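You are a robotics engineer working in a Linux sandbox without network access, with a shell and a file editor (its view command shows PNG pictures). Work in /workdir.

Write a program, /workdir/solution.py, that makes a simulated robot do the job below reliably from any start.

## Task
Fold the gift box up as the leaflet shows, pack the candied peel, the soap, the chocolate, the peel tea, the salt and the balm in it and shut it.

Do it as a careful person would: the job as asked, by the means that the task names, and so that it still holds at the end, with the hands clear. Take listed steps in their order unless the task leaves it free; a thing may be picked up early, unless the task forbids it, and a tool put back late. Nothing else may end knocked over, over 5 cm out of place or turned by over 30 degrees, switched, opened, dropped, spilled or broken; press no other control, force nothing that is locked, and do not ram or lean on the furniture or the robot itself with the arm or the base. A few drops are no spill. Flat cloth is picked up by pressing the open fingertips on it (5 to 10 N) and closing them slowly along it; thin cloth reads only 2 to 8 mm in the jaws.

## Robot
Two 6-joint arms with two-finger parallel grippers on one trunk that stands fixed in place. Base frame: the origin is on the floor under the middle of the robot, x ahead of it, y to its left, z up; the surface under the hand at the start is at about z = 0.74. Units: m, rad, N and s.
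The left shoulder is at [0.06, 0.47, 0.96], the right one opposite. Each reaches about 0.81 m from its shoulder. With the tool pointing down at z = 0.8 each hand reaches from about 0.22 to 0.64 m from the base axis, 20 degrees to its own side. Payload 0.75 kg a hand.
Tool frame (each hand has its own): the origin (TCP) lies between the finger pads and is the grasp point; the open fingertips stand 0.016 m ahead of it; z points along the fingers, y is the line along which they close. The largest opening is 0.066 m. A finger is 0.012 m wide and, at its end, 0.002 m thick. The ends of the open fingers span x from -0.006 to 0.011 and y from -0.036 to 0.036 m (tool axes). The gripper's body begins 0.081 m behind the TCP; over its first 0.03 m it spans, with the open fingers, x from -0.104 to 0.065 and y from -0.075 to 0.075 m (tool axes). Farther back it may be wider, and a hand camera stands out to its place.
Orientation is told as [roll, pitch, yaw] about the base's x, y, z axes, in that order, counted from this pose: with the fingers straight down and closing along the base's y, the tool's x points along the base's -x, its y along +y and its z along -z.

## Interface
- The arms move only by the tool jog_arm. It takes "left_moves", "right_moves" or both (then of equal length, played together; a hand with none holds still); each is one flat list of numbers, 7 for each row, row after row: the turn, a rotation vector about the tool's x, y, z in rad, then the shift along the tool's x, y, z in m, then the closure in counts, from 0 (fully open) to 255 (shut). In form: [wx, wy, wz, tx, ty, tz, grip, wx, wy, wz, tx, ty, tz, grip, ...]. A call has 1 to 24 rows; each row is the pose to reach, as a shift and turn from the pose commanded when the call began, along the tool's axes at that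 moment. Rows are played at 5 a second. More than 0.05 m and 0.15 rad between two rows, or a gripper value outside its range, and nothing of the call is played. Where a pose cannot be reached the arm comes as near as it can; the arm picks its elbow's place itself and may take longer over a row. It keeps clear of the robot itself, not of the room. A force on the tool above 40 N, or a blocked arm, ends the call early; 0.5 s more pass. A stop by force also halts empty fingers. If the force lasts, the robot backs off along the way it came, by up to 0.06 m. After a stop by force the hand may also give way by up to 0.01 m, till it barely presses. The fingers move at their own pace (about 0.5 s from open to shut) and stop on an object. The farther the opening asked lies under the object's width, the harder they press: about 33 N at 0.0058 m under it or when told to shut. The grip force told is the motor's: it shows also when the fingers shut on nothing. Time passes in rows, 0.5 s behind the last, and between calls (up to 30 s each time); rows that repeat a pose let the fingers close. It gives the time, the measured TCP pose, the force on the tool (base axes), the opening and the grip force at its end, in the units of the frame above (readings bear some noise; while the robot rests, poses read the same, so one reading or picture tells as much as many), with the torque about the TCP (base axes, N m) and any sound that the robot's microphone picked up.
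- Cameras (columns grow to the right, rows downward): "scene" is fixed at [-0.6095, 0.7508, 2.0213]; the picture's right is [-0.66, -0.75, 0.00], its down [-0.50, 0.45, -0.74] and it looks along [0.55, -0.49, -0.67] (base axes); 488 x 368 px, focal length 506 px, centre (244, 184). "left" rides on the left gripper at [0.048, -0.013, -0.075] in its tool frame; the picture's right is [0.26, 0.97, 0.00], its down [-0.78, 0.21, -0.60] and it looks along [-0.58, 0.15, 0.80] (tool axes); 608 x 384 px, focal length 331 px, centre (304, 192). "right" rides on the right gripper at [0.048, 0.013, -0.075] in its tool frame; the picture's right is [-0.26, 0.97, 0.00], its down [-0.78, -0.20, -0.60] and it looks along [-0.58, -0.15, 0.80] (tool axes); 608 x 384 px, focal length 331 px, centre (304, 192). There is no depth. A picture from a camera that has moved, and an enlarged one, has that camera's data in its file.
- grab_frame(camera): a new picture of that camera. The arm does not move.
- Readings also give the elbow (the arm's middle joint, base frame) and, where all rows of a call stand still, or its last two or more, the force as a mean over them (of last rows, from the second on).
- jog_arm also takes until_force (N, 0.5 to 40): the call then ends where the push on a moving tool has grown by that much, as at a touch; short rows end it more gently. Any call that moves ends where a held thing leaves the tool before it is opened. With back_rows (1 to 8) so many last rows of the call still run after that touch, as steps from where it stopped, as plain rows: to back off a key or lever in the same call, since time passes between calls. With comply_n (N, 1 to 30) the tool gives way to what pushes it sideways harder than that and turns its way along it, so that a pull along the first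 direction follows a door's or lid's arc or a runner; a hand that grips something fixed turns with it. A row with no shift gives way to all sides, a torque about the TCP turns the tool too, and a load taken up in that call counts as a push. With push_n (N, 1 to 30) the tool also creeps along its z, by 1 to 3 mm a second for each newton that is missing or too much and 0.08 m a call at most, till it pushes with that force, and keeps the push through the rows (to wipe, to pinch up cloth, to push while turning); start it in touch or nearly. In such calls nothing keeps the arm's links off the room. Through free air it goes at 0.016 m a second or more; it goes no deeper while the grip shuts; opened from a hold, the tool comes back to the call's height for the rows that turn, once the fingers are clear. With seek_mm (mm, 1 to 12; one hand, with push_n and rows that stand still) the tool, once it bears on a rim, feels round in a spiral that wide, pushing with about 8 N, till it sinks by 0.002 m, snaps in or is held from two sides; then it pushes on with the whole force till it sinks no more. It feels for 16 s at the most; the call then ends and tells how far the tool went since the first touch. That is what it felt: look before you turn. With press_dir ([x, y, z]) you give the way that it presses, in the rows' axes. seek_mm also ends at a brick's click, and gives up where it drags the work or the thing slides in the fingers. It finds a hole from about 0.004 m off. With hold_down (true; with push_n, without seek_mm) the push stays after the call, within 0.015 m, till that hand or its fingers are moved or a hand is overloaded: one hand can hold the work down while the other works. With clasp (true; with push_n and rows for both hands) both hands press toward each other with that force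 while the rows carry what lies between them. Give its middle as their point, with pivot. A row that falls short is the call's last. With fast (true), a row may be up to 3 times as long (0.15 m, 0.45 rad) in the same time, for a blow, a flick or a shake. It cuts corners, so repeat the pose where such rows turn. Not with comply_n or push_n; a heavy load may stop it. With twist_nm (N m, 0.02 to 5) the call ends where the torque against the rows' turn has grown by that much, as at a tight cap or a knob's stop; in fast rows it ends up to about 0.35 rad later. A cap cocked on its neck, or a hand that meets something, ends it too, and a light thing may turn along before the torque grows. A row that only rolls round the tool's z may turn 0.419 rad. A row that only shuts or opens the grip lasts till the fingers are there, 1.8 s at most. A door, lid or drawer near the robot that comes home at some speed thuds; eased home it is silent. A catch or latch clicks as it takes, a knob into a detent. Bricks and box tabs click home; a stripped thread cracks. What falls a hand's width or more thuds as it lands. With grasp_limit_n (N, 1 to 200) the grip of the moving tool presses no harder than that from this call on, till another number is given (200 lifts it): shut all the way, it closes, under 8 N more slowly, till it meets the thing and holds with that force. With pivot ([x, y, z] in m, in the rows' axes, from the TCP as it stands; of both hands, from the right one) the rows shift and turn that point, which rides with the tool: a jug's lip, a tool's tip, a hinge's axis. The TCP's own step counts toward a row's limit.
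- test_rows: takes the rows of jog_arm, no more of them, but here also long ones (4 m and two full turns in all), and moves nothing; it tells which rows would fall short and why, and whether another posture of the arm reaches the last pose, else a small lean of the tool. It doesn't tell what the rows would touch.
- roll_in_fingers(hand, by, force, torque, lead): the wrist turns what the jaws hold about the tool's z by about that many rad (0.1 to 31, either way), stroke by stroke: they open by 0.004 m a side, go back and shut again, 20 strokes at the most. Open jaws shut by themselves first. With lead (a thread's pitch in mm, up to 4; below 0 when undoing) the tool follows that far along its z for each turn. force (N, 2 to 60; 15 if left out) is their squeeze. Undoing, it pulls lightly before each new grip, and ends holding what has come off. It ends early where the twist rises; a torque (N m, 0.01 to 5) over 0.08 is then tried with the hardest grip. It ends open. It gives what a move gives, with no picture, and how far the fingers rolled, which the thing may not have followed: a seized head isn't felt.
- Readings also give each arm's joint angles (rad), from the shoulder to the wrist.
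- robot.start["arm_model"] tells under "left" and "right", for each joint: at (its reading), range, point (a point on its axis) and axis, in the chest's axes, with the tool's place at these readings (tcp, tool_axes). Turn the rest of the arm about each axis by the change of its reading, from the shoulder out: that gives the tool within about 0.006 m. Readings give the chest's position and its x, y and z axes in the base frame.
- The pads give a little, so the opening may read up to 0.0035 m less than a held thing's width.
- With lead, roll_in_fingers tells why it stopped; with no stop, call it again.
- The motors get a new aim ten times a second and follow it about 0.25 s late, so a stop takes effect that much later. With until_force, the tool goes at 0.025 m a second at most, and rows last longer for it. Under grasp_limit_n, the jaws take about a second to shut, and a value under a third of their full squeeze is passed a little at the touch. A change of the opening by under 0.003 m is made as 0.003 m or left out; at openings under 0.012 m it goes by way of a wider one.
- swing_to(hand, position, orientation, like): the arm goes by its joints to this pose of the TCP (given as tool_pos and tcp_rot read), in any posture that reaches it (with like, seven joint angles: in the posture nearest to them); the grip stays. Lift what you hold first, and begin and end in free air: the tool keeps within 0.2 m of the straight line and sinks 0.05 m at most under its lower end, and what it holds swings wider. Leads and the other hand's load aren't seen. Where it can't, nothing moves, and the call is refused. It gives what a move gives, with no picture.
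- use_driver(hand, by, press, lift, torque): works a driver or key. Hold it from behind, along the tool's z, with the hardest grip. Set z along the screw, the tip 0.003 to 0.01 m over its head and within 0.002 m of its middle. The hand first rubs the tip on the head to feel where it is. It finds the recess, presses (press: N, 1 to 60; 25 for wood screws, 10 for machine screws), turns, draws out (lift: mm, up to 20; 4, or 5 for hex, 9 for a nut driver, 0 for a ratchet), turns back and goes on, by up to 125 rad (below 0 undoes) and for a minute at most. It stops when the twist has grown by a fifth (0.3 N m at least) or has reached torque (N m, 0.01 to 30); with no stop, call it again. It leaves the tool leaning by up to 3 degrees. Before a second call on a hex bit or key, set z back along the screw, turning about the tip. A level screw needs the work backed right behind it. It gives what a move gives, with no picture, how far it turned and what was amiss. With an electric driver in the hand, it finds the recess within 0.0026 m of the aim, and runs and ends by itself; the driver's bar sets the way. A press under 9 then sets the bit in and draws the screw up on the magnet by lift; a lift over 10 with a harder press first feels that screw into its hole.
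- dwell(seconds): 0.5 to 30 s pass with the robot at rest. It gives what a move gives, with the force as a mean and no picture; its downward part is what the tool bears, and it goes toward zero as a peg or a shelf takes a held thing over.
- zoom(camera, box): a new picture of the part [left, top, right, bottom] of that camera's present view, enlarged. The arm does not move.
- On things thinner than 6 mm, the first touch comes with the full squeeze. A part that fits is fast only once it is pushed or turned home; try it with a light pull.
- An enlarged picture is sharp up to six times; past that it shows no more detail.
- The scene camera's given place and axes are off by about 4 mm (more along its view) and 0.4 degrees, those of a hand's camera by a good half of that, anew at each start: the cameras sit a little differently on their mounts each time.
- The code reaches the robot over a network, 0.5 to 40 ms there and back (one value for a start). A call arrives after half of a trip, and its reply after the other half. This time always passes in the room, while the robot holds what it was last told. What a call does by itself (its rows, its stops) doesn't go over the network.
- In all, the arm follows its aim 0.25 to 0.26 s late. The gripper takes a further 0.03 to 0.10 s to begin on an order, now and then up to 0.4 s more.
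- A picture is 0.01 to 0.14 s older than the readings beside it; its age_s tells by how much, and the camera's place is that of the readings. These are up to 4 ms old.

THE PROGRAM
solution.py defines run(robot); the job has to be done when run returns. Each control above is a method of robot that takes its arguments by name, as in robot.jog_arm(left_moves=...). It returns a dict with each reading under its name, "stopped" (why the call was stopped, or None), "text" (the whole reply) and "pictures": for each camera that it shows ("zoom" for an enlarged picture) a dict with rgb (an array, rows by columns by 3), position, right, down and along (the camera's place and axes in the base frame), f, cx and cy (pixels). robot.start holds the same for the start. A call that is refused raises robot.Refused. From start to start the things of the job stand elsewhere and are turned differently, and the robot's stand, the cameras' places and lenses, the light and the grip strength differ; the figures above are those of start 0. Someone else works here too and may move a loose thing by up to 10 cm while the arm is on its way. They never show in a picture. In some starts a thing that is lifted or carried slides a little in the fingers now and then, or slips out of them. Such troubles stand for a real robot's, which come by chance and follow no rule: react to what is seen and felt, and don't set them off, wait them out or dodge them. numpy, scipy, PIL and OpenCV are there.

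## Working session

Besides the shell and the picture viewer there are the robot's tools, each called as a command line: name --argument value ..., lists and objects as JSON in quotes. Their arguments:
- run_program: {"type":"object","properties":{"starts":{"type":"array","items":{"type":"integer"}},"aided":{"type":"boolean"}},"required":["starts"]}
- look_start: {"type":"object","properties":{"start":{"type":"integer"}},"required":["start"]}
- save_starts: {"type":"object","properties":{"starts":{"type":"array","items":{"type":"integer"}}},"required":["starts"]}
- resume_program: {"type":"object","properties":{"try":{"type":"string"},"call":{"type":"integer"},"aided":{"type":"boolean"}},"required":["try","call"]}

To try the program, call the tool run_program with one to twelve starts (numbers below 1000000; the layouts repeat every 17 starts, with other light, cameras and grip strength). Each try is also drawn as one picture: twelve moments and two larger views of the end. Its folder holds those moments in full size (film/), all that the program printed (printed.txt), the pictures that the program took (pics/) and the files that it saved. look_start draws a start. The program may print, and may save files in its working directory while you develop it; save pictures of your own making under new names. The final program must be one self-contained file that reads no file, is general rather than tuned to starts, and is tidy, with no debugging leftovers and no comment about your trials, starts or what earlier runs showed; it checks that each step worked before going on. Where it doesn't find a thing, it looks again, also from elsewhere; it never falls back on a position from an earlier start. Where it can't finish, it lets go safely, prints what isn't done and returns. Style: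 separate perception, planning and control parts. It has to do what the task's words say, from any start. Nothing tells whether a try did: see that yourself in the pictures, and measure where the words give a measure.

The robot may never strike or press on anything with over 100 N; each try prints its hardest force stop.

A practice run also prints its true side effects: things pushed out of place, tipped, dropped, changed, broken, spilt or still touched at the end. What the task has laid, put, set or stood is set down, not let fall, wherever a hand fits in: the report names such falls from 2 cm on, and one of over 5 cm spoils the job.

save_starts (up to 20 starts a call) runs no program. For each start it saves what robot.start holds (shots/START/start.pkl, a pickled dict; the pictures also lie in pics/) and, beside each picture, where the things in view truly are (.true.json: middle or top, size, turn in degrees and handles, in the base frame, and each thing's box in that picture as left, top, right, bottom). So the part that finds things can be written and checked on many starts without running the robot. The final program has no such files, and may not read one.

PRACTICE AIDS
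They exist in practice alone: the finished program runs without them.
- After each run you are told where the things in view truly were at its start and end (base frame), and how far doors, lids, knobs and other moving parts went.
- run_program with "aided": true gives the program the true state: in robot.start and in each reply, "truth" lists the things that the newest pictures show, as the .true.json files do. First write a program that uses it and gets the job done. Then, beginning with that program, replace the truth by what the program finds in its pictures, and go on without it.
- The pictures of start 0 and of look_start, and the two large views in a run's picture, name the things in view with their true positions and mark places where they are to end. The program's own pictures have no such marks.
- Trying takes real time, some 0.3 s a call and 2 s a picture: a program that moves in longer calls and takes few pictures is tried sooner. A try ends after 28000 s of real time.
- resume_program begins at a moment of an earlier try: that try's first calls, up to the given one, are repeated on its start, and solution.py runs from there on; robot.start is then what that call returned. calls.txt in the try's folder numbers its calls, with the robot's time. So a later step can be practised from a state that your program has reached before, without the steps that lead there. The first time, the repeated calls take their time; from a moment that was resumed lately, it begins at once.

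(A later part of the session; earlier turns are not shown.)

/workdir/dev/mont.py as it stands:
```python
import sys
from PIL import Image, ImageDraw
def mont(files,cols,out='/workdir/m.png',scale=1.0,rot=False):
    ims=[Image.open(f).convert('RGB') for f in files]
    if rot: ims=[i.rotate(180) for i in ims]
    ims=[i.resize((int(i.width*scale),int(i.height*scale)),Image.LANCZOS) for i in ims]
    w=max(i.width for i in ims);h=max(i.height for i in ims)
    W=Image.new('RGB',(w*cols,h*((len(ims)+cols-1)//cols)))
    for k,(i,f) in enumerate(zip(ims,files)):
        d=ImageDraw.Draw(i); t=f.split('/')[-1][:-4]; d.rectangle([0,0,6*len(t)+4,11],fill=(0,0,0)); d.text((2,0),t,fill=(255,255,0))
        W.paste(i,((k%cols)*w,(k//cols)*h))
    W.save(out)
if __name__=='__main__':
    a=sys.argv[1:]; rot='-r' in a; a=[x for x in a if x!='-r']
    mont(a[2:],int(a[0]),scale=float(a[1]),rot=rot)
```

```bash
cd /workdir && cat src/b_perception.py
```

```text
# ======================================================================
# Perception
# ======================================================================

CARD_TINT = 0.38
CAMERA_SLACK = [0.002] * 3 + [0.0006] * 3


def camera_pose(picture):
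    u, _, v = np.linalg.svd(np.column_stack([picture["right"], picture["down"], picture["along"]]))
    return pose(u @ v, picture["position"])


def sample(image, uv):
    grid = uv.reshape(-1, 1, 2) if uv.ndim == 2 else uv
    grid = grid.astype(np.float32)
    return cv2.remap(image, grid[..., 0], grid[..., 1], cv2.INTER_LINEAR).reshape(uv.shape[:-1] + image.shape[2:])


def in_front(points, near=0.01):
    """The part of a polygon (camera frame) that lies before the camera."""
    kept = []
    for a, b in zip(points, np.roll(points, -1, 0)):
        if a[2] >= near:
            kept.append(a)
        if (a[2] >= near) != (b[2] >= near):
            kept.append(a + (b - a) * (near - a[2]) / (b[2] - a[2]))
    return np.array(kept)


class View:
    """A picture from a hand's camera, with the arm's state at that time."""

    def __init__(self, picture, hand, told_mount, width, errors, cast=0.0):
        self.rgb, self.f = picture["rgb"], picture["f"]
        self.centre = vec(picture["cx"] - 0.5, picture["cy"] - 0.5)
        self.shape = self.rgb.shape[:2]
        self.hand, self.told_mount, self.width = hand, told_mount, width
        self.read = camera_pose(picture) @ inverse(told_mount)
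        self.q = joints_for(hand, self.read)
        self.camera = self.camera_by(errors)
        self.balance(cast)
        self.hidden = np.zeros(self.shape, np.float32)
        for hull in finger_hulls(width):
            self.hide(apply(inverse(errors.mount(told_mount)), hull), 8 if errors.values.any() else 20)

    def balance(self, cast):
        """Works out by how much red outweighs blue, as a difference and as a ratio, without the camera's cast."""
        soft = cv2.GaussianBlur(self.rgb.astype(np.float32), (0, 0), 0.7)
        red, blue = soft[..., 0], soft[..., 2] * np.float32(np.exp(cast))
        tint = np.log((red + 12) / (blue + 12))
        unbleached = np.minimum(tint * np.clip(1 + (red - 228) / 17, 1, 2), CARD_TINT)
        self.cast, self.warmth, self.tint = cast, red - blue, np.maximum(tint, unbleached)

    @cached_property
    def evidence(self):
        """+1 where card is seen, -1 where something else is, 0 where the robot hides it."""
        return (np.where(self.tint > 0.6 * CARD_TINT, 1, -1) * (1 - self.hidden)).astype(np.float32)

    def camera_by(self, errors):
        return errors.tool(self.q, self.read) @ errors.mount(self.told_mount)

    def pixels(self, Q):
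        """Pixels of points given in the camera's frame."""
        return self.centre + self.f * Q[..., :2] / np.maximum(Q[..., 2:], 1e-3)

    def project(self, P):
        return self.pixels(apply(inverse(self.camera), P))

    def shows(self, point, radius):
        """Whether a level disc round that point is in full view."""
        disc = point + radius * np.array([(np.cos(a), np.sin(a), 0) for a in np.arange(12) * np.pi / 6] + [(0, 0, 0)])
        return bool(np.all(sample(1 - self.hidden, self.project(disc)) > 0.99))

    def hide(self, Q, margin, near=0.006):
        """Marks what the convex body with the corners Q (camera frame) covers."""
        front, back = Q[Q[:, 2] >= near], Q[Q[:, 2] < near]
        if len(front) == 0:
            return
        if len(back):
            t = (near - front[:, None, 2]) / (back[None, :, 2] - front[:, None, 2])
            front = np.vstack([front, (front[:, None] + t[..., None] * (back[None] - front[:, None])).reshape(-1, 3)])
        hull = cv2.convexHull(np.clip(self.pixels(front), -2e4, 2e4).astype(np.int32))
        cv2.fillConvexPoly(self.hidden, hull, 1.0)
        cv2.polylines(self.hidden, [hull], True, 1.0, 2 * margin)

    def card_edges(self, uv, outward, reach, hidden=None):
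        """How far along `outward` the card ends, near each pixel uv, and where such an end was found."""
        k = 3
        steps = np.arange(-reach - k, reach + k + 1.0)
        line = uv[:, None] + steps[None, :, None] * outward[:, None]
        warmth, tint = sample(self.warmth, line), sample(self.tint, line)
        lost = sample(1 - (self.hidden if hidden is None else hidden), line) < 0.99

        def at(offset):
            return slice(k + offset, len(steps) - k + offset)

        drop = warmth[:, at(-1)] - warmth[:, at(1)] + 0.5 * (warmth[:, at(-2)] - warmth[:, at(2)])
        fits = ((tint[:, at(-3)] > 0.55 * CARD_TINT) & (tint[:, at(-3)] - tint[:, at(3)] > 0.15)
                & ~lost[:, at(-3)] & ~lost[:, at(3)])
        score = np.where(fits, drop, 0) * np.exp(-0.5 * (steps[at(0)] / (0.9 * reach)) ** 2)
        i, j = np.arange(len(uv)), np.clip(score.argmax(1), 1, score.shape[1] - 2)
        a, b, c = drop[i, j - 1], drop[i, j], drop[i, j + 1]
        offset = steps[at(0)][j] + np.clip(0.5 * (a - c) / np.minimum(a - 2 * b + c, -1e-3), -1, 1)
        visible = ~lost[:, len(steps) // 2]
        return offset, (score[i, j] > 8) & visible, visible


def colour_cast(views):
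    """A camera's colour cast, from views of the table with the card on it."""
    spots = np.array([(x, y, TABLE) for x in np.arange(0.28, 0.58, 0.005) for y in np.arange(-0.3, 0.5, 0.005)])
    tints = []
    for view in views:
        uv = view.project(spots)
        tints += list(sample(view.tint, uv)[sample(1 - view.hidden, uv) > 0.99] + view.cast)
    tints = np.array(tints)
    return np.median(tints[tints >= np.percentile(tints, (10, 90)).mean()]) - CARD_TINT


def _rim_points(step=0.004):
    rows = []
    for index, name in enumerate(NAMES):
        for a, b in zip(OUTLINES[name], np.roll(OUTLINES[name], -1, 0)):
            n = int(np.linalg.norm(b - a) / step)
            rows += [[index, *(a + (k + 0.5) / n * (b - a)), *unit(b - a)] for k in range(n)]
    rows = np.array(rows)
    return rows[:, 0].astype(int), rows[:, 1:4], rows[:, 4:]


def _carried_by(name):
    return [] if name is None else [name] + _carried_by(PANELS[name][0])


RIM_PANEL, RIM_POINT, RIM_WAY = _rim_points()
MOVES = np.array([[crease in _carried_by(name) for crease in NAMES] for name in NAMES])


def box_mask(view, box, camera=None):
    to_camera = inverse(view.camera if camera is None else camera)
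    mask = np.zeros(view.shape, np.uint8)
    for name, frame in box.frames().items():
        Q = in_front(apply(to_camera @ frame, OUTLINES[name]))
        if len(Q) > 2:
            cv2.fillPoly(mask, [np.round(np.clip(view.pixels(Q), -3e4, 3e4) * 16).astype(np.int32)], 1, 8, 4)
    return mask.astype(np.float32)


def cover(view, box, camera=None):
    """How many pixels of card the box covers, less those of other things."""
    return (box_mask(view, box, camera) * view.evidence).sum()


def silhouette(view, box, camera):
    """Points on the box's outline as seen: their panels, places (camera frame) and outward ways (picture)."""
    frames = box.frames()
    T = np.array([inverse(camera) @ frames[name] for name in NAMES])[RIM_PANEL]
    Q = np.einsum("nij,nj->ni", T[:, :3, :3], RIM_POINT) + T[:, :3, 3]
    uv = view.pixels(Q)
    along = view.pixels(Q + 1e-3 * np.einsum("nij,nj->ni", T[:, :3, :3], RIM_WAY)) - uv
    outward = along[:, ::-1] * [1, -1] / (np.linalg.norm(along, axis=1, keepdims=True) + 1e-9)
    mask = box_mask(view, box, camera)
    step = sample(mask, uv - 3 * outward) - sample(mask, uv + 3 * outward)
    outward *= np.sign(step)[:, None]
    keep = ((abs(step) > 0.8) & (Q[:, 2] > 0.03) & (sample(mask, uv + 6 * outward) < 0.2)
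            & np.all((uv > 5) & (uv < vec(*view.shape[::-1]) - 6), axis=1))
    face = T[:, :3, 2]
    Q = Q + face * np.sign(((view.pixels(Q + 1e-3 * face) - uv) * outward).sum(1))[:, None] * CARD / 2
    return RIM_PANEL[keep], Q[keep], outward[keep]


def pixel_rates(view, Q, outward):
    """Pixels moved outward for each metre that the points Q move (camera frame)."""
    return np.column_stack([outward, -(outward * Q[:, :2]).sum(1) / Q[:, 2]]) * view.f / Q[:, 2:]


def robust_step(J, offsets, prior, pull, reach):
    """Least squares that lets go of strays; gives the step, its information and the residuals."""
    x = np.zeros(J.shape[1])
    for scale in (1.0, 0.5, 0.25, 0.25, 0.25, 0.25):
        weight = 1 / (1 + ((offsets - J @ x) / (scale * reach)) ** 2) / (reach / 3) ** 2
        information = (J * weight[:, None]).T @ J
        x = np.linalg.solve(information + prior, (J * weight[:, None]).T @ offsets + prior @ pull)
    return x, information, offsets - J @ x


def fit_camera(view, box, camera, reaches=(40, 40, 30, 20, 14, 10, 6, 4, 3, 3)):
    """The camera's pose by the box's outline, its information, and the share of the outline that agrees."""
    prior = np.diag([1 / 0.02 ** 2] * 3 + [1 / 0.004 ** 2] * 3)
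    for reach in reaches:
        _, Q, outward = silhouette(view, box, camera)
        if len(Q) < 20:
            return None
        offsets, found, visible = view.card_edges(view.pixels(Q), outward, reach)
        if found.sum() < 20:
            return None
        rates = pixel_rates(view, Q[found], outward[found])
        J = -np.hstack([np.cross(Q[found], rates), rates])
        x, information, rest = robust_step(J, offsets[found], prior, np.zeros(6), reach)
        camera = camera @ twist(x)
    return camera, information, (abs(rest) < 1).sum() / max(visible.sum(), 60)


class Agreement(namedtuple("Agreement", "shown found")):
    """How many points of the box's outline should be seen, and how many were."""

    @property
    def share(self):
        return self.found / max(self.shown, 40)


def fit_box(view, box, doubt, slack, reaches=(30, 20, 14, 10, 6, 4, 3, 3)):
    """The box as the view shows it, and how well its outline agrees.

    `doubt` tells for some creases by how many degrees they may be off; `slack` does so for the place, in m.
    """
    spread = np.r_[slack, slack, slack * 6, [rad(doubt.get(name, 0.5)) for name in NAMES[1:]], CAMERA_SLACK]
    first = np.r_[box.place, list(box.angles.values()), np.zeros(6)]
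    x = first.copy()
    for reach in reaches:
        camera = view.camera @ twist(x[-6:])
        panel, Q, outward = silhouette(view, box, camera)
        if len(Q) < 20:
            return box, Agreement(0, 0)
        offsets, found, visible = view.card_edges(view.pixels(Q), outward, reach)
        if found.sum() < 20:
            return box, Agreement(0, 0)
        panel, Q = panel[found], Q[found]
        rates = pixel_rates(view, Q, outward[found])
        P, ways = apply(camera, Q), rates @ camera[:3, :3].T
        by_yaw = (np.cross(UP, P - box.point(0, 0)) * ways).sum(1)
        creases = [Crease(box, name) for name in NAMES[1:]]
        by_folds = np.transpose([(np.cross(crease.axis, P - crease.hinge) * ways).sum(1) for crease in creases])
        J = np.column_stack([ways[:, :2], by_yaw, by_folds * MOVES[panel, 1:], -np.cross(Q, rates), -rates])
        step, _, rest = robust_step(J, offsets[found], np.diag(4 / spread ** 2), first - x, reach)
        x += step
        box = Box(x[:3], dict(zip(NAMES[1:], x[3:-6])))
    return box, Agreement(visible.sum(), (abs(rest) < 1.5).sum())


def search_box(view, box, count=5):
    """Likely places of the box, anywhere near: its shadow from the camera is matched with the card seen."""
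    cell, low, half, found = 0.005, vec(-0.2, -0.6), 76, []
    grid = low + cell * np.stack(np.mgrid[:250, :260], -1)
    Q = apply(inverse(view.camera), np.concatenate([grid, np.full(grid.shape[:2] + (1,), TABLE)], -1))
    evidence = sample(view.evidence, view.pixels(Q)) * (Q[..., 2] > 0.02)
    eye = view.camera[:3, 3]
    for yaw in np.arange(-np.pi, np.pi, rad(5)):
        shape = np.zeros((2 * half + 1,) * 2, np.float32)
        for name, frame in Box([*box.place[:2], yaw], box.angles).frames().items():
            P = apply(frame, OUTLINES[name])
            P = eye + (P - eye) * (eye[2] - TABLE) / np.maximum(eye[2] - P[:, 2:], 0.03)
            corners = (P[:, :2] - box.place[:2])[:, ::-1] / cell + half
            cv2.fillPoly(shape, [np.round(corners * 16).astype(np.int32)], 1.0, 8, 4)
        score = cv2.matchTemplate(evidence, shape, cv2.TM_CCORR)
        at = np.unravel_index(score.argmax(), score.shape)
        found.append((score.max(), Box([*(low + cell * (np.array(at) + half)), yaw], box.angles)))
    return [box for _, box in sorted(found, key=lambda item: -item[0])[:count]]


def search_fold(view, box, name, degrees):
    """The box with that crease at one of these angles, if it then covers the card seen clearly better."""
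    best = max((box.folded({name: rad(a)}) for a in degrees), key=lambda guess: cover(view, guess))
    return best if cover(view, best) > cover(view, box) + 50 else box


def follow_box(view, box, names, firm):
    """The box as it is now, given how it was thought to be, the creases last worked on and those that cannot move."""
    doubt = {crease: 4 for crease, angle in box.angles.items() if abs(angle) > rad(8)} | dict.fromkeys(firm, 0.01)

    def fitted(box, slack):
        if not names:
            return fit_box(view, box, doubt, slack)
        box = fit_box(view, box, doubt | dict.fromkeys(names, 15), slack, (30, 20, 12, 6))[0]
        guesses = [box]
        for name in names:
            guesses.append(search_fold(view, guesses[-1], name, range(-45 if "ear" in name else 0, 125, 3)))
        fits = [fit_box(view, guess, doubt | dict.fromkeys(names, 10), 0.004, (12, 8, 6, 4, 3, 3))
                for guess in (guesses[0], guesses[-1])]
        return max(fits, key=lambda fit: fit[1].found - 0.5 * fit[1].shown)

    fits = [fitted(box, 0.01)]
    if fits[0][1].share < 0.85:
        fits += [fitted(guess, 0.015) for guess in search_box(view, box)]
    return max(fits, key=lambda fit: fit[1].share)


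def likeliest_box(view, guesses, names, firm):
    """The fit, of those from several guesses at the box's folds, that covers the card seen best."""
    return max((follow_box(view, guess, names, firm) for guess in guesses), key=lambda fit: cover(view, fit[0]))


def find_gifts(view, middle, half, names=GIFTS, outside=None):
    """Those of the named gifts that lie within `half` of a point, at its height and outside that box, by name."""
    cell, top = 0.001, middle[2] + GIFT_HEIGHT
    steps = np.arange(-half - 0.04, half + 0.04, cell)
    points = np.stack(np.broadcast_arrays(middle[0] + steps[None], middle[1] + steps[:, None], top), -1)
    uv = view.project(points)
    rgb, seen = sample(view.rgb.astype(np.float32), uv), sample(1 - view.hidden, uv) > 0.99
    white = cv2.GaussianBlur(rgb.min(2) * seen, (0, 0), 0.7)
    white = cv2.morphologyEx(white, cv2.MORPH_CLOSE, cv2.getStructuringElement(cv2.MORPH_ELLIPSE, (7, 7)))
    brightest = cv2.dilate(white, np.ones((21, 21), np.uint8))
    bands = [(white > share * brightest).astype(np.uint8) for share in (0.6, 0.7, 0.8, 0.9)]
    found = []
    for outline in (o for band in bands for o in cv2.findContours(band, cv2.RETR_LIST, cv2.CHAIN_APPROX_NONE)[0]):
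        m = cv2.moments(cv2.convexHull(outline))
        if not 550 < m["m00"] < 1300:
            continue
        centre = vec(m["m10"], m["m01"]) / m["m00"]
        along = np.linalg.eigh([[m["mu20"], m["mu11"]], [m["mu11"], m["mu02"]]])[1][:, 1]
        axes = np.array([along, [-along[1], along[0]]])
        length, width = np.ptp((outline[:, 0] - centre) @ axes.T, axis=0) + 1

        def colour(xs, ys):
            return sample(rgb, centre + np.array([(x, y) for x in xs for y in ys], float) @ axes)

        paper = np.percentile(colour(range(-18, 19, 3), range(-7, 8, 2)), 75, axis=0) + 1
        flanks = [np.median(colour((-13, -11, -9, -7, 7, 9, 11, 13), side * vec(13, 14.5, 16)), axis=0) / paper
                  for side in (1, -1)]
        hues, tints, shades = cv2.cvtColor(np.float32([flanks]), cv2.COLOR_RGB2HSV)[0].T
        whole = sample(np.float32(seen), centre + np.outer((1, -1), along) * (length / 2 + 1.5)).min() > 0.5
        foot = middle + [*(steps[0] + centre * cell), 0]
        if tints.min() < 0.1 or not 14 < width < 26 or not whole or (outside and outside.holds(foot)):
            continue
        for name in names:
            kind = GIFTS[name]
            misfit = np.r_[np.degrees(wrap(rad(hues - kind.hue))) / (15 if kind.hue < 90 else 30),
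                           (shades - kind.shade) / 0.2, (length * cell + 0.0015 - kind.length) / 0.003]
            found.append((misfit @ misfit, Gift(name, foot, vec(*along, 0))))
    gifts = {}
    for misfit, gift in sorted(found, key=lambda item: item[0]):
        if misfit < 9 and gift.name not in gifts and all(apart(gift.foot, g.foot) > 0.02 for g in gifts.values()):
            gifts[gift.name] = gift
    return gifts


def finger_edges():
    """Points and ways along the fingers' outline as their own camera sees it, and a point within."""
    y, rows = OPEN / 2, []
    lines = (((0.0008, y, 0.016), (0.0074, y, 0.016), 8),
             ((-0.0014, y + 0.0002, 0.014), (-0.0149, y + 0.0038, -0.024), 16),
             ((0.0095, y + 0.0041, 0.013), (0.0152, y + 0.015, -0.014), 16))
    for side in (vec(1, 1, 1), vec(1, -1, 1)):
        for a, b, n in lines:
            a, b = side * a, side * b
            rows += [[a + t * (b - a), unit(b - a), side * (0.002, y + 0.004, -0.002)] for t in np.linspace(0, 1, n)]
    return np.moveaxis(np.array(rows), 1, 0)


def find_fingertips(views):
    """The camera's mount as told, the middle between the open fingertips as that camera sees it, and how surely."""
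    to_camera = inverse(views[0].told_mount)
    points, ways, within = finger_edges()
    shift, nothing = np.zeros(3), np.zeros(views[0].shape, np.float32)
    for reach in (30, 30, 18, 10, 5, 3, 3):
        Q = apply(to_camera, points) + shift
        uv = views[0].pixels(Q)
        along = views[0].pixels(Q + 1e-3 * ways @ to_camera[:3, :3].T) - uv
        inward = along[:, ::-1] * [1, -1] / np.linalg.norm(along, axis=1, keepdims=True)
        inward *= np.sign(((views[0].pixels(apply(to_camera, within) + shift) - uv) * inward).sum(1))[:, None]
        seen = [view.card_edges(uv, inward, reach, nothing) for view in views]
        J = np.vstack([pixel_rates(views[0], Q, inward)[found] for _, found, _ in seen])
        offsets = np.concatenate([offsets[found] for offsets, found, _ in seen])
        x, information, _ = robust_step(J, offsets, np.eye(3) / 0.003 ** 2, -shift, reach)
        shift += x
    return views[0].told_mount, apply(to_camera, TIP) + shift, information


def whitener(information, noise):
    """Weights for a measurement with that information and some further, independent noise."""
    n = len(information)
    covariance = np.linalg.inv(information + 1e-3 * np.eye(n)) + np.diag(np.square(noise))
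    return np.linalg.cholesky(np.linalg.inv(covariance)).T


def calibrate(sightings, fingertips):
    """The errors of both arms and the blank's place that best explain all sightings, and each one's misfit.

    A sighting is (view, camera pose in the blank's frame, its information, the blank's rough place).
    """
    n = len(ArmErrors.SPREAD)
    weights = [whitener(information / 4, [0.0015] * 3 + [0.0004] * 3) for _, _, information, _ in sightings]
    tip_weights = {hand: whitener(information / 4, [0.0002] * 3) for hand, (*_, information) in fingertips.items()}

    def unpack(x):
        return {hand: ArmErrors(hand, x[k * n:(k + 1) * n]) for k, hand in enumerate(HANDS)}, x[2 * n:]

    def misfit(x):
        errors, place = unpack(x)
        rows = [x[:2 * n] / np.tile(ArmErrors.SPREAD, 2)]
        for hand, (mount, tip, _) in fingertips.items():
            rows.append(tip_weights[hand] @ (apply(inverse(errors[hand].mount(mount)), TIP) - tip))
        for (view, camera, _, _), weight in zip(sightings, weights):
            seen = Box(place).frame @ camera
            rows.append(weight @ twist_of(inverse(seen) @ view.camera_by(errors[view.hand])))
        return np.concatenate(rows)

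    x = np.r_[np.zeros(2 * n), np.median([place for *_, place in sightings], axis=0)]
    x = least_squares(misfit, x, x_scale=0.01, max_nfev=15).x
    x = least_squares(misfit, x, x_scale=0.01, loss="soft_l1", f_scale=2.0, max_nfev=15).x
    rest = np.sqrt((misfit(x)[-6 * len(sightings):].reshape(-1, 6) ** 2).mean(1))
    return (*unpack(x), rest)


def sight_blank(view, guesses):
    """The best sighting of the flat blank from those guesses at it and at the camera's pose, if one agrees."""
    fits = [(*fit, box) for box, camera in guesses if (fit := fit_camera(view, box, camera))]
    camera, information, share, box = max(fits, key=lambda fit: fit[2], default=(None, None, 0, None))
    return (view, inverse(box.frame) @ camera, information, box.place) if share > 0.8 else None


def likely_cameras(view, box, errors, count=3):
    """The camera's poses by such errors of the arm, near the given ones, as put the box best on the card seen."""
    draws = errors.values + ArmErrors.SPREAD * np.random.default_rng(0).normal(size=(120, len(errors.values)))
    cameras = [view.camera_by(ArmErrors(view.hand, values)) for values in draws]
    return sorted(cameras, key=lambda camera: -cover(view, box, camera))[:count]


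def calibrate_on_blank(views):
    """The arms' errors and the flat blank's place from views of it, or None where they don't agree."""
    fingertips = {hand: find_fingertips([view for view in views if view.hand == hand]) for hand in HANDS}
    sightings = [sight_blank(view, [(box, view.camera) for box in search_box(view, Box(FOLDING_PLACE), 4)])
                 for view in views]
    for k in range(4):
        sightings = [found for found in sightings if found]
        if not sightings:
            return None
        errors, place, rest = calibrate(sightings, fingertips)
        while rest.max() > 2.5 and len(sightings) > 1:
            del sightings[rest.argmax()]
            errors, place, rest = calibrate(sightings, fingertips)
        box, count = Box(place), min(sum(view.hand == hand for view, *_ in sightings) for hand in HANDS)
        if k > 0 and count >= 8 - k:
            return errors, box
        sightings = [sight_blank(view, [(box, view.camera_by(errors[view.hand]))])
                     or sight_blank(view, [(box, camera) for camera in likely_cameras(view, box, errors[view.hand])])
                     for view in views]
    return None
```

```bash
cd /workdir && cat src/d_planning.py && ls runs/113_start401 | head -50
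```

```text
# ======================================================================
# Planning: the moves that the job is made of
# ======================================================================

CLEAR = 0.12
LOOKOUTS = {
    "left": [(-0.15, 0.3, 2.1, 0.85, 1.5, -0.1), (0.35, 0.2, 2.0, 0.15, 0.35, -1.65), (0.2, -0.1, 2.6, 1.3, 0.5, -2.1),
             (0.45, 0.65, 1.3, 0.0, 1.35, -2.15), (1.4, 0.55, 1.5, -1.25, 1.0, -2.35),
             (1.55, 0.1, 2.3, -1.65, 1.05, -1.85), (1.2, 0.6, 1.15, -0.1, 1.7, 0.65)],
    "right": [(0.6, 0.2, 2.1, -0.25, 0.4, -0.5), (1.4, 0.45, 1.6, -1.1, 0.75, -2.6), (0.6, 0.9, 0.85, 0.4, 1.6, -1.05),
              (0.1, 0.45, 2.0, 0.95, 1.3, -1.3), (1.4, 0.5, 1.4, -0.55, 1.6, 0.8), (0.3, 0.75, 1.4, 1.1, 1.15, 2.55),
              (0.15, -0.3, 2.6, 1.6, 0.8, 1.5)]}
PARKED = {hand: hand_pose(vec(0.33, -0.36 * MIRROR[hand], 0.97), -UP, vec(0, 1, 0)) for hand in HANDS}


# Where along its crease a flat panel is taken, how deep it is, how far it is to stay folded, how far it may be bent,
# how the hand sways along the crease, how hard it pins the card, and where the camera then looks.
Flat = namedtuple("Flat", "at depth enough most sway force look")
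FLATS = {"left side": Flat(0.04, 0.0547, 70, 139, 0, 15, (-0.1, 0.0)),
         "right side": Flat(0.06, 0.0547, 70, 139, -0.15, 17, (0.1, 0.0)),
         "inner wall": Flat(0, 0.0524, 52, 112, 0, 21, (0, -0.13)),
         "left lid wing": Flat(0.016, 0.047, 82, 170, 0, 14, (-0.1, 0.17)),
         "right lid wing": Flat(0.016, 0.047, 82, 170, 0.2, 17, (0.1, 0.17)),
         "lid flap": Flat(0, 0.0462, 45, 95, 0, 16, (0, 0.32))}


def outward(hand, point):
    """The level direction from that hand's shoulder to a point."""
    return unit((point - SHOULDER[hand]) * [1, 1, 0])


def tries(count, trouble):
    """Counts the attempts at a step, and fails when they are used up."""
    yield from range(count)
    raise Failed(trouble)


class Moves:
    """What the hands can do with the box, and what is known of it."""

    def __init__(self, body):
        self.body, self.arms = body, body.arms
        self.box = Box(FOLDING_PLACE)
        self.firm = ()

    def note(self, text):
        pass

    # ---- getting about ----

    def move(self, hand, steps, speed=0.15):
        if not self.body.move(speed=speed, **{hand: steps}):
            raise Failed(f"the {hand} hand met something")

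    def rise(self, hand, height=CLEAR):
        """Lets go of any push and takes the hand straight up."""
        arm = self.arms[hand]
        here = arm.tool if arm.push.any() else arm.goal
        if here[2, 3] < TABLE + height - 0.005:
            self.move(hand, [Step(here, push=0), shifted(here, UP * (TABLE + height - here[2, 3]))])

    def go_over(self, hand, T, width, height=CLEAR):
        """Takes the hand up and across, till it stands over the pose T with that opening."""
        arm = self.arms[hand]
        self.rise(hand, height)
        for _ in range(3):
            if arm.adrift:
                self.body.swing(hand, arm.aim)
            if self.body.travel(hand, arm.joints(shifted(T, UP * max(TABLE + height - T[2, 3], 0))), width):
                if width is not None and abs(arm.width - width) > 0.002:
                    self.body.wait(2.0)
                return
            self.body.move(**{hand: [shifted(arm.goal, 0.04 * UP)]})
        raise Failed(f"the {hand} hand met something on its way")

    def park(self, hand):
        for _ in tries(3, f"the {hand} hand could not be drawn clear"):
            with self.attempt():
                return self.go_over(hand, PARKED[hand], None)

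    def make_good(self, hand, T, local=TIP, ways=(1, 1, 1), within=0.0012):
        """Moves on by what a point of the hand still lacks of its place in the pose T."""
        arm = self.arms[hand]
        for _ in range(4):
            lack = (apply(T, local) - apply(arm.tool, local)) * ways
            if np.linalg.norm(lack) < within:
                break
            self.move(hand, [shifted(arm.goal, 0.8 * lack * min(1, 0.01 / np.linalg.norm(lack)))], 0.03)

    def stand_off(self):
        """Both hands let go of what they hold or touch, and draw back."""
        for hand, arm in sorted(self.arms.items(), key=lambda item: -item[1].push[2]):
            if arm.tool[2, 3] < TABLE + CLEAR + 0.03:
                self.body.relax(hand, min(arm.width + 0.015, OPEN) if arm.width > 0.0015 else 0.0)
                with suppress(Failed):
                    self.move(hand, [shifted(arm.goal, 0.01 * UP - 0.03 * arm.goal[:3, 2])], 0.06)
                with suppress(Failed):
                    self.rise(hand)

    @contextmanager
    def attempt(self):
        """Frees the hands where what is tried within goes wrong, so that it can be looked at and tried again."""
        try:
            yield
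        except Failed as why:
            self.note(f"MISSED {why}")
            self.stand_off()

    # ---- looking ----

    def look_round(self, hand):
        """Views of the table in very different postures of that arm; they also tell its camera's colour cast."""
        arm, views = self.arms[hand], []
        for joints in LOOKOUTS[hand]:
            self.body.travel(hand, vec(*joints), OPEN)
            views.append(self.body.look(hand))
        self.park(hand)
        arm.cast = colour_cast(views)
        for view in views:
            view.balance(arm.cast)
        return views

    def get_bearings(self):
        """Finds the flat blank, and by it how both arms truly stand."""
        for hand in HANDS:
            self.body.swing(hand, self.arms[hand].joints(PARKED[hand]))
        for _ in tries(4, "the flat box was not found"):
            found = calibrate_on_blank([view for hand in HANDS for view in self.look_round(hand)])
            if found:
                errors, self.box = found
                for hand in HANDS:
                    self.arms[hand].errors = errors[hand]
                return

    def view_of(self, hand, point, distance, way=None, slope=66):
        """Looks at a point, as nearly along the level direction `way` and from that slope as the arm allows."""
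        arm = self.arms[hand]
        ways = [outward(hand, point)] if way is None else [unit(way), outward(hand, point)]
        stances = list(product(ways, [*range(slope, 20, -4), *range(slope, 100, 4)]))

        def tool(way, slope):
            right, along = np.cross(UP, way), leaning(way, 100 - slope)
            place = point - distance * leaning(way, 90 - slope)
            return pose(np.column_stack([right, np.cross(along, right), along]), place) @ inverse(arm.told_mount)

        for _ in tries(3, f"the {hand} hand could not get a view of its work"):
            with self.attempt():
                self.go_over(hand, arm.easiest(tool(*stance) for stance in stances), OPEN)
                return self.body.look(hand)

    def survey(self, hand, x, y, names=(), distance=0.28, guesses=(), **how):
        """Looks at that part of the box, if need be from farther off, and brings what is known of it up to date."""
        for k in tries(3, "the box was lost from sight"):
            view = self.view_of(hand, self.box.point(x + 0.02 * k, y), distance + 0.04 * k, **how)
            box, agreement = likeliest_box(view, guesses or [self.box], names, self.firm)
            self.note_fit(view, box, agreement)
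            if agreement.share > (0.75, 0.65, 0.5)[k]:
                self.box = box
                return view

    # ---- holding and shifting the box ----

    def press(self, hand, x, y, force, lean):
        """Presses the shut fingers on a panel that lies flat, and learns by the touch how high they truly are."""
        arm = self.arms[hand]
        T = finger_pose(self.box.point(x, y, CARD / 2), leaning(vec(0, MIRROR[hand], 0), lean), vec(0, 1, 0))
        self.go_over(hand, T, 0)
        self.move(hand, [shifted(T, 0.012 * UP)])
        self.move(hand, [T, Step(push=-force / 2 * UP), Step(push=-force * UP)], 0.03)
        lift = arm.lift + TABLE + CARD - arm.lowest()
        if abs(lift) > 0.0045:
            raise Failed(f"the {hand} fingers did not come down on the card")
        arm.lift = lift

    def slide(self, place):
        """The left hand presses on the box's floor and slides the box to that place, where it goes on holding it."""
        arm = self.arms["left"]
        self.press("left", 0, 0.04, 15, 35)
        shift = vec(*(place[:2] - self.box.place[:2]), 0)
        end = apply(arm.tool, TIP) + shift
        self.move("left", [shifted(arm.goal, shift)], 0.06)
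        self.box = self.box.moved(shift)
        for _ in range(5):
            lack = (end - apply(arm.tool, TIP)) * [1, 1, 0]
            if np.linalg.norm(lack) < 0.002:
                break
            self.move("left", [shifted(arm.goal, lack)], 0.04)
        self.move("left", [arm.tool], 0.04)

    def take(self, hand, name, point, along, states, force=15, depth=0.035, width=0.03):
        """Grips a standing panel so that the hand can follow it through those states of the box."""
        arm = self.arms[hand]
        grips = [Grip(name, point, along, side) for side in (1, -1)]
        grips = [grip for grip in grips if all(arm.at_ease(grip.on(box)) for box in states)]
        if not grips:
            raise Failed(f"the {hand} hand cannot reach the {name}")
        grip = min(grips, key=lambda grip: max(abs(arm.joints(grip.on(box))[5]) for box in states))
        T = pose(grip.on(states[0])[:3, :3], grip.on(self.box)[:3, 3])
        above = shifted(T, -depth * T[:3, 2])
        self.go_over(hand, above, width)
        self.move(hand, [above])
        self.make_good(hand, above, within=0.002)
        self.body.limit_grip(hand, force)
        self.move(hand, [shifted(arm.goal, depth * T[:3, 2])], 0.06)
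        self.make_good(hand, T)
        self.move(hand, [Step(width=0)] * 6)
        self.note("  gripped")
        if not 0.0008 < arm.width < 0.008:
            raise Failed(f"the {name} is not in the fingers")
        return grip

    def let_go(self, hand, width=0.026, depth=0.04):
        arm = self.arms[hand]
        self.move(hand, [Step(arm.tool, push=0)] + [Step(width=width)] * 2, 0.05)
        self.move(hand, [shifted(arm.goal, -depth * arm.goal[:3, 2])], 0.08)

    def carry(self, place):
        """The left hand takes the box to that place by its near side."""
        arm, start = self.arms["left"], self.box.place
        way = [Box(start + t * (place - start), self.box.angles) for t in np.linspace(0, 1, 5)]
        self.take("left", "left side", (-0.129, 0.04, 0), (1, 0), way)
        held = inverse(self.box.frame) @ arm.tool
        self.move("left", [shifted(box.frame @ held, 0.004 * UP) for box in way] + [way[-1].frame @ held], 0.07)
        self.box = way[-1]
        self.make_good("left", self.box.frame @ held, within=0.002)
        self.let_go("left")

    def bring_to(self, place, within=0.012, askew=4):
        """Sees to it that the box is at that place and, once it has a side to be taken by, square to the robot."""
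        for _ in tries(5, "the box could not be put in place"):
            flat = self.box.fold("left side") < 60
            if apart(self.box.place, place) < within and (flat or abs(self.box.place[2] - place[2]) < rad(askew)):
                return
            self.park("right")
            with self.attempt():
                (self.slide if flat else self.carry)(place)
            self.survey("left", 0, 0.04)

    # ---- folding a panel that lies flat, with one hand ----

    def land(self, hand, T, width, force, aside=0.0):
        """Comes down from above, by `aside` beside the pose T, then goes to that pose and presses there."""
        hover, high = shifted(T, 0.006 * UP), shifted(T, 0.06 * UP + aside)
        self.go_over(hand, high, width)
        self.move(hand, [high])
        self.make_good(hand, high, within=0.002)
        self.move(hand, [shifted(hover, aside), hover], 0.08)
        self.make_good(hand, hover)
        self.move(hand, [shifted(self.arms[hand].goal, -0.006 * UP), Step(push=-force / 2 * UP),
                         Step(push=-force * UP)], 0.03)

    def skim(self, hand, local, end):
        """Slides a fingertip over the table to that place, and eases it up wherever it sticks."""
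        arm = self.arms[hand]
        for _ in range(9):
            lack = (end - apply(arm.tool, local)) * [1, 1, 0]
            if np.linalg.norm(lack) < 0.0015:
                break
            stuck = apart(arm.goal[:3, 3], arm.tool[:3, 3]) > 0.005
            self.move(hand, [shifted(arm.goal, 0.0012 * UP if stuck else 0.9 * lack)], 0.02)
        self.note(f"  skimmed {_} lack {np.linalg.norm(lack) * 1000:.1f} low {(arm.lowest() - TABLE) * 1000:.1f}")

    def stroke(self, name, force):
        """One left finger pins the card behind a crease, while the other takes the panel's edge up."""
        at, depth, _, most, sway, _, _ = FLATS[name]
        hand, arm, crease, sway = "left", self.arms["left"], Crease(self.box, name, at), self.box.way(0, sway)
        side = 1 if np.cross(crease.up, crease.out) @ outward(hand, crease.hinge) < 0 else -1
        reach, height = depth * np.cos(rad(crease.fold)), depth * np.sin(rad(max(crease.fold, 0)))
        flat = crease.fold < 9

        def rolled(point, finger, degrees, gap):
            return finger_pose(point, unit(sway - crease.way(degrees + 90)), side * crease.way(degrees), finger, gap)

        self.body.limit_grip(hand, 12 if flat else 8)
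        if flat:
            width = min(depth + (0.004 if name == "inner wall" else 0.014), OPEN)
            foot = crease.hinge + (depth + 0.006) * crease.out - CARD / 2 * UP
            self.land(hand, rolled(foot, side, -6, width), width, 3)
            self.skim(hand, pad_end(side, width), foot - 0.007 * crease.out)
            foot = apply(arm.tool, pad_end(side, width)) * [1, 1, 0] + TABLE * UP
            self.move(hand, [Step(rolled(foot, side, -5, width), push=-(force + 3) * UP)], 0.02)
            level = arm.lowest(side)
            for degrees in np.arange(-3.3, 1.5, 0.35):
                self.move(hand, [rolled(foot, side, degrees, width)], 0.02)
                if arm.lowest(side) > max(level + 0.0003, arm.lowest(-side) - 0.0033):
                    break
            self.note(f"  level {degrees:.1f} rise {(arm.lowest(side) - level) * 1000:.2f}")
            start, back, height = degrees - 0.4, arm.width - depth, 0.0
        else:
            start, back = -1.0, min(OPEN - 0.005 - reach + FLARE * height, 0.032)
            T = rolled(crease.hinge - back * crease.out + CARD / 2 * UP, -side, start, OPEN)
            self.land(hand, T, OPEN, force, 0.006 * crease.out)
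        pin = apply(arm.tool, pad_end(-side, arm.width)) * [1, 1, 0] + (TABLE + CARD) * UP
        back = back if flat else (crease.hinge - pin) @ crease.out

        def lead(degrees):
            """By how much the panel is ahead of the hand's roll while its edge sticks to the finger."""
            return np.arcsin(min((height + back * np.sin(rad(degrees))) / depth, 0.93))

        def carried(degrees):
            gap = depth * np.cos(lead(degrees)) + back * np.cos(rad(degrees)) - FLARE * height
            return Step(rolled(pin, -side, degrees, gap), gap - (0.010 if flat else 0.007))

        roll = next((a for a in range(42, 15, -1)
                     if a + np.degrees(lead(a)) <= most and arm.reaches(rolled(pin, -side, a, 0), 0.05)), 15)
        self.move(hand, [carried(start)] * 5, 0.02)
        self.note("  touch")
        if flat:
            self.move(hand, [carried(a) for a in np.r_[np.arange(start, 4, 0.5), np.linspace(4, 16, 9)]], 0.035)
            self.body.wait(4.0)
            self.note("  paused")
        rolls = np.linspace(16, roll, 17) if flat else np.r_[np.arange(start, 4), np.linspace(4, roll, 17)]
        self.move(hand, [carried(a) for a in rolls], 0.035)
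        fold = roll + np.degrees(lead(roll))
        if lead(roll) > rad(58) and most > 120:
            self.note("  rolled")
            lean = rad(roll) + FLARE
            fold = min(np.degrees(lean + np.arccos(-np.cos(lean) * back / depth)), most)
            gap = (back * np.sin(rad(fold)) + CARD) / np.sin(rad(fold - roll))
            self.body.limit_grip(hand, 16)
            self.move(hand, [Step(rolled(pin, -side, roll, gap), max(gap - 0.006, 0), -(force + 2) * UP)], 0.008)
        self.body.wait(6.0)
        self.note(f"  held {fold:.0f} back {back * 1000:.1f} grip {arm.grip * 1000:.1f}")
        self.move(hand, [Step(rolled(pin, -side, roll, OPEN), OPEN, -10 * UP)], 0.02)
        self.move(hand, [Step(arm.tool, push=0), shifted(rolled(pin, -side, roll, OPEN), 0.005 * UP),
                         shifted(rolled(pin + 0.004 * crease.out, -side, 15, OPEN), 0.012 * UP)], 0.06)
        self.box = self.box.folded({name: rad(min(rest_after(fold), 90))})

    def check_fold(self, name, before):
        """Looks at a stroked panel from where its edge tells its fold best, and trusts no more than the stroke gave."""
        (x, y), most = FLATS[name].look, self.box.angles[name] + rad(15)
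        self.survey("left", x * np.interp(before, (5, 40), (1.5, 0.6)), y, [name], way=self.box.way(0, -1))
        self.box = self.box.folded({name: min(self.box.angles[name], most)})

    def fold_flat_panel(self, name, place):
        """Strokes a panel up until it stays folded far enough: more firmly after a slip, less so after a stop."""
        plan, extra = FLATS[name], 0
        for _ in tries(18, f"the {name} would not fold"):
            before, change = self.box.fold(name), -3
            if before > plan.enough:
                return
            self.bring_to(place, 0.035, 9)
            with self.attempt():
                self.stroke(name, plan.force + extra)
                change = 2
            self.check_fold(name, before)
            self.note(f"{name} force {plan.force + extra}")
            if change < 0 or self.box.fold(name) < before + 5:
                extra = np.clip(extra + change, -6, 6)
calls.txt
film
film.png
fold_sides.pkl
get_bearings.pkl
log.txt
ov0065.png
ov0090.png
ov0105.png
ov0123.png
ov0142.png
ov0172.png
ov0201.png
ov0216.png
ov0237.png
ov0261.png
ov0282.png
ov0312.png
ov0329.png
ov0349.png
ov0367.png
ov0392.png
ov0414.png
ov0436.png
ov0454.png
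pics
printed.txt
solution.py
square_sides.pkl
track.txt
view0065.pkl
view0090.pkl
view0105.pkl
view0123.pkl
view0142.pkl
view0172.pkl
view0201.pkl
view0216.pkl
view0237.pkl
view0261.pkl
view0282.pkl
view0312.pkl
view0329.pkl
view0349.pkl
view0367.pkl
view0392.pkl
view0414.pkl
view0436.pkl
view0454.pkl
```

```bash
cd /workdir && cat dev/dv.py && cat dev/an_fit.py && sed -n 290,345p src/e_job.py
```

```text
from load import *
import pickle,os,json
from PIL import Image
class Rec:
    """counts calls, keeps last truth"""
    keep=False
    def __init__(s,robot): s._r=robot; s.n=0; s.start=robot.start; s.Refused=robot.Refused; s.truth=robot.start.get('truth'); s.log=[]
    def __getattr__(s,k):
        f=getattr(s._r,k)
        def g(**kw):
            s.n+=1; r=f(**kw)
            if r.get('truth'):
                new={t['name']:t for t in r['truth']}
                if s.keep and s.truth: new={**{t['name']:t for t in s.truth},**new}
                s.truth=list(new.values())
            if r.get('stopped'): log('  STOP',s.n,r['stopped'][:90],show='left the tool' not in r['stopped'])
            for key in r:
                if k in ('jog_arm','swing_to') and not re.match(r'(clock|left_|right_|chest|heard|stopped|stops so|truth|text|pictures|\w+ joints allow)',key): log('  TEXT',s.n,key[:40],str(r[key])[:150],show=True)
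            if r.get('heard'): log('  SOUND',s.n,r['heard'],show=True)
            return r
        return g
SHORT={'right side':'RS','left side':'LS','right back ear':'RBE','left back ear':'LBE','right front ear':'RFE','left front ear':'LFE','front wall':'FW','wall top':'WT','inner wall':'IW','back wall':'BW','lid':'LID','right lid wing':'RW','left lid wing':'LW','lid flap':'FLAP'}
LONG={v:k for k,v in SHORT.items()}
def tr(robot,allp=False):
    if not robot.truth: return ''
    d={t['name']:t for t in robot.truth}; b=d.get('gift box')
    o=f"box {b['centre']} y{b['yaw']:.0f} t{b['tilt']} " if b else ''
    return o+' '.join(f"{SHORT[n]}={d['gift box '+n]['now']:g}" for n in SHORT if 'gift box '+n in d and (allp or abs(d['gift box '+n]['now'])>0.6))
def ckpt(name,robot,state):
    import copy
    B=state['B']; r=B.robot; B.robot=None; rep=B.reply; B.reply={k:v for k,v in rep.items() if k!='pictures'}
    pickle.dump((robot.n,state),open(name+'.pkl','wb')); B.robot=r; print('CKPT',name,robot.n)
def resume(path,robot):
    n,state=pickle.load(open('/workdir/runs/'+path+'.pkl','rb')); robot.n=n; state['B'].robot=robot
    for a in state['B'].arms.values(): a.__dict__.setdefault('adrift',False); a.__dict__.setdefault('cast',0.0); a.__dict__.setdefault('wanted',a.ordered)
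    return state
def snap(robot,P,half=0.1):
    c=pickle.load(open('/workdir/dev/scene_cam.pkl','rb')) if 'pictures' not in robot.start or 'scene' not in robot.start['pictures'] else robot.start['pictures']['scene']
    q=np.asarray(P)-c['position']; d=q@c['along']; u=c['cx']+c['f']*q@c['right']/d; v=c['cy']+c['f']*q@c['down']/d; w=c['f']*half/d
    robot.zoom(camera='scene',box=[int(max(u-w,0)),int(max(v-.75*w,0)),int(min(u+w,488)),int(min(v+.75*w,368))])
def setcam(i):
    c=pickle.load(open(f'/workdir/shots/{i}/start.pkl','rb'))['pictures']['scene']; pickle.dump(c,open('/workdir/dev/scene_cam.pkl','wb'))

def overlay(view,box,name=None):
    im=view.rgb.copy(); im[view.hidden>0]=im[view.hidden>0]//2+np.uint8([0,0,60])
    for n,F in box.frames().items():
        Q=in_front(apply(inverse(view.camera)@F,OUTLINES[n]))
        if len(Q)>2: cv2.polylines(im,[np.round(np.clip(view.pixels(Q),-3e4,3e4)*16).astype(np.int32)],True,(0,255,0),1,cv2.LINE_AA,4)
    if name: Image.fromarray(im).save(name+'.png')
    return im
def bs(box): return f"({box.place[0]*1000:.1f},{box.place[1]*1000:.1f},{np.degrees(box.place[2]):.1f}) "+' '.join(f"{SHORT[n]}={np.degrees(a):.0f}" for n,a in box.angles.items() if abs(a)>0.02)
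LOG=[]
def log(*a,show=False):
    t=' '.join(map(str,a)); open('log.txt','a').write(t+'\n')
    if t.startswith('FAILED'): print(t)
class DevJob(Job):
    verbose=False; watch=None; both=False; show=False
    def note(s,text):
        r=s.body.robot
        if text.startswith(' '):
            A=' '.join(f"{h[0].upper()} w={a.width*1000:.1f} sq={a.squeeze:.0f} F={np.linalg.norm(a.force):.0f} e={(a.tool[:3,3]-a.goal[:3,3])*1000}" for h,a in s.arms.items() if a.tool[2,3]<0.93)
            t=''
            if s.verbose:
                r.grab_frame(camera=s.watch or 'scene')
                if s.both: r.keep=True; [r.grab_frame(camera=c) for c in ('left','right','scene') if c!=(s.watch or 'scene')]; r.keep=False
                t=tr(r)
            log(f"[{r.n}] {text}: {A} | {t}",show=s.show); return
        log(f"[{r.n}] {text}: {bs(s.box)} sh={getattr(s,'sh',0):.2f} | {tr(r)}",show=s.show or 'MISS' in text)
    def note_fit(s,v,box,ag):
        r=s.body.robot; s.sh=ag.share; overlay(v,box,f'ov{r.n:04d}')
        if s.sh<0.75: log(f'[{r.n}] POOR FIT {s.sh:.2f} {bs(box)}',show=True)
    def note_gift(s,gift,seen):
        r=s.body.robot; T={t['name']:t for t in r.truth or []}; t=T.get(gift.name)
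        log(f"[{r.n}] glance {gift.name} far={gift.foot[:2]*1000} near={seen.foot[:2]*1000 if seen else None} true={t and t['centre']}")
_look=Body.look
def _saving_look(s,hand):
    v=_look(s,hand); r=s.robot
    if isinstance(r,Rec) and r.n>50: pickle.dump(dict(view=v.__dict__|dict(warmth=None,tint=None,hidden=v.hidden>0),truth=r.truth),open(f'view{r.n:04d}.pkl','wb'))
    return v
Body.look=_saving_look
def load_view(path):
    d=pickle.load(open(path,'rb')); v=View.__new__(View); v.__dict__.update(d['view']); v.hidden=v.hidden.astype(np.float32)
    v.balance(getattr(v,'cast',0.0))
    return v,d['truth']
def save(name,J):
    B=J.body; r=B.robot; B.robot=None; B.reply={k:v for k,v in B.reply.items() if k!='pictures'}
    pickle.dump((r.n,dict(B=B,box=J.box,firm=J.firm)),open(name+'.pkl','wb')); B.robot=r; log('CKPT',name,r.n,tr(r),show=True)
def again(path,robot):
    robot=Rec(robot); S=resume(path,robot); S['B'].__dict__.setdefault('clicks',0); J=DevJob(S['B']); J.box=S['box']; J.firm=S.get('firm',()); return J
STAGES=['get_bearings','fold_sides','square_sides','fold_ears','fold_front','crease_lid','raise_back_wall','pack','shut']
def stages(robot,after=None,last='shut',**opts):
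    J=again(after,robot) if after else DevJob(Body(Rec(robot))); J.__dict__.update(opts)
    first=STAGES.index(after.split('/')[1])+1 if after else 0
    try:
        for n in STAGES[first:STAGES.index(last)+1]:
            if 'loud' in opts: J.verbose=n in opts['loud']
            getattr(J,n)(); save(n,J)
    except (Failed,robot.Refused) as why: log('FAILED',J.body.robot.n,why,show=True)
    return J

_play=Body.play
def _watched_play(s,plan):
    ok=_play(s,plan); r=s.robot
    if isinstance(r,Rec):
        for h in plan:
            a=s.arms[h]; d=a.q-a.aim
            open('track.txt','a').write(f"{r.n} {h[0]} q={np.round(a.aim,2).tolist()} d={np.round(d*1000).astype(int).tolist()} e={np.round((a.tool[:3,3]-a.goal[:3,3])*1000,1).tolist()} F={np.round(a.force).astype(int).tolist()} push={np.round(a.push).astype(int).tolist()} w={a.width*1000:.1f} | \n")
    return ok
Body.play=_watched_play

def load_pic(png):
    d=json.load(open(png[:-4]+'.json')); d={k:(np.array(v) if isinstance(v,list) else v) for k,v in d.items()}; d['rgb']=np.array(Image.open(png).convert('RGB')); return d
def adopt(run,robot,n,box,firm=()):
    """state for resuming a run of the built file"""
    import glob
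    robot=Rec(robot); robot.n=n; r=dict(robot.dwell(seconds=0.5)); r['pictures']={h:robot.grab_frame(camera=h)['pictures'][h] for h in HANDS}; robot.start=r
    J=DevJob(Body(robot)); f=f'/workdir/runs/{run}/cal.pkl'
    if os.path.exists(f): cal=pickle.load(open(f,'rb'))
    else:
        fs=sorted(glob.glob(f'/workdir/runs/{run}/pics/*.png'),key=lambda f:int(os.path.basename(f).split('_')[0])); fs=[x for x in fs if not os.path.basename(x).startswith('000')][:14]
        views=[]; cal={}
        for h in HANDS:
            a=J.arms[h]; vs=[View(load_pic(x),h,a.told_mount,OPEN,a.errors) for x in fs if h in os.path.basename(x)]
            cal[h]=colour_cast(vs); [v.balance(cal[h]) for v in vs]; views+=vs
        cal['e']={h:e.values for h,e in calibrate_on_blank(views)[0].items()}
        with suppress(OSError): pickle.dump(cal,open(f,'wb'))
    for h in HANDS: J.arms[h].cast=cal[h]; J.arms[h].errors=ArmErrors(h,cal['e'][h]); J.arms[h].grip=J.arms[h].width if J.arms[h].width>0.002 else 0.0; J.arms[h].lift=0.0022
    J.box=box; J.firm=firm; return J
def mk(x,y,yaw=0,**a): return Box([x,y,rad(yaw)],{LONG[k]:rad(v) for k,v in a.items()})

_take=Arm.take
def _take_more(s,reply):
    _take(s,reply); s.force=np.array(reply[s.hand+'_ft_force']); s.squeeze=reply[s.hand+'_gripper_force']
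Arm.take=_take_more
from dv import *
import glob,sys
from multiprocessing import Pool
# refit every flat-panel survey from the state before it
def cases():
  for d in sorted(glob.glob('/workdir/runs/'+sys.argv[1])):
    prev=None
    for l in open(d+'/log.txt'):
        m=re.match(r'\[(\d+)\] ([^:]+): \(([-\d.]+),([-\d.]+),([-\d.]+)\) (.*)sh=',l)
        if not m: continue
        box=mk(float(m[3])/1000,float(m[4])/1000,float(m[5]),**{k:float(v) for k,v in re.findall(r'(\w+)=(-?\d+)',m[6])})
        f=re.match(r'(.*) force',m[2])
        if f and prev: yield d+f'/view{int(m[1]):04d}.pkl',f[1],box
        prev=box
def one(c):
    f,name,box=c; v,t=load_view(f); T={x['name']:x for x in t}
    if 'gift box '+name not in T: return None
    true=T['gift box '+name]['now']; b,a=follow_box(v,box.moved(vec(0.003,0.003)).folded({name:rad(min(true+25,88))}),[name],())
    return f[14:-4],name,true,round(b.fold(name)),round(a.share,2)
if __name__=='__main__':
    cv2.setNumThreads(1)
    with Pool() as p: R=[r for r in p.map(one,list(cases())) if r]
    e=np.array([r[3]-r[2] for r in R]); print(len(R),np.percentile(abs(e),[50,90,99]),np.mean([r[4] for r in R]))
    for r in R:
        if abs(r[3]-r[2])>7: print(r)
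    def push_back_wall_up(self):
        """The left fingers get under the lid, work down to its crease and push the back wall upright."""
        scoop = [self.from_behind(self.box.point(0, y, z), lean) for y, z, lean in
                 ((0.315, 0.012, 45), (0.272, 0.012, 45), (0.258, 0.06, 70), (0.215, 0.07, 75), (0.165, 0.06, 72))]
        self.go_over("left", scoop[0], 0, 0.14)
        self.move("left", scoop, 0.07)
        self.note("  under")
        for wall, lid in ((30, 36), (45, 33), (60, 32), (75, 30), (90, 28)):
            T = self.behind_lid(wall, lid, 0.048)
            self.move("left", [T], 0.05)
            self.make_good("left", T, within=0.003)
            self.note(f"  wall {wall} {lid}")
        self.body.wait(6.0)
        self.note("  held")
        self.move("left", [self.behind_lid(70, 22, 0.048), self.behind_lid(45, 12, 0.055)], 0.08)
        self.box = self.back(48, 12)

    def leave_lid(self):
        """The left hand comes straight back, out of the way of a lid that springs open."""
        here = self.arms["left"].tool
        out = shifted(here, self.box.way(0, 0.24 - self.box.local(apply(here, TIP))[1]))
        if self.box.local(apply(here, TIP))[1] < 0.23:
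            with self.attempt():
                self.move("left", [out, shifted(out, self.box.way(0, 0.02, 0.08))], 0.1)

    def raise_back_wall(self):
        self.bring_to(PACKING_PLACE, 0.008, 3)
        for _ in tries(4, "the back wall would not stand up"):
            with self.attempt():
                self.hold_by_ridge()
                if self.box.fold("back wall", "lid") < 18:
                    self.lift_lid()
                self.push_back_wall_up()
            self.leave_lid()
            self.survey("right", 0, 0.03, ["back wall", "lid"], 0.33, [self.back(*state) for state in RISING_STATES])
            self.note("back wall")
            if self.box.fold("back wall") > 30:
                return

    # ---- packing ----

    def look_into_box(self):
        """The places on the box's floor where gifts lie."""
        view = self.survey("right", 0, 0, distance=0.33)
        gifts = find_gifts(view, self.box.point(0, 0, CARD / 2), 0.11)
        self.note(f"packed {[(n[:4], np.round(self.box.local(g.foot)[:2] * 1000).tolist()) for n, g in gifts.items()]}")
        return [self.box.local(gift.foot) for gift in gifts.values() if self.box.holds(gift.foot)]

    def look_for_gifts(self, names, distance):
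        """Looks over the table from that distance, until those gifts have been seen or all of it has."""
        gifts, unseen = {}, GIFT_SPOTS
        while unseen and len(gifts) < len(names):
            slope = int(np.interp(apart(unseen[0], SHOULDER["right"]), (0.22, 0.38), (82, 66)))
            view = self.view_of("right", unseen[0], distance, slope=slope)
            for gift in find_gifts(view, unseen[0], 0.25, names, self.box).values():
                gifts = {name: other for name, other in gifts.items() if apart(other.foot, gift.foot) > 0.03}
```

```bash
cd /workdir && python3 dev/mont.py 2 1.3 runs/113_start401/ov0282.png runs/113_start401/ov0312.png runs/113_start401/ov0367.png runs/113_start401/ov0392.png
```

```text
(no output)
```

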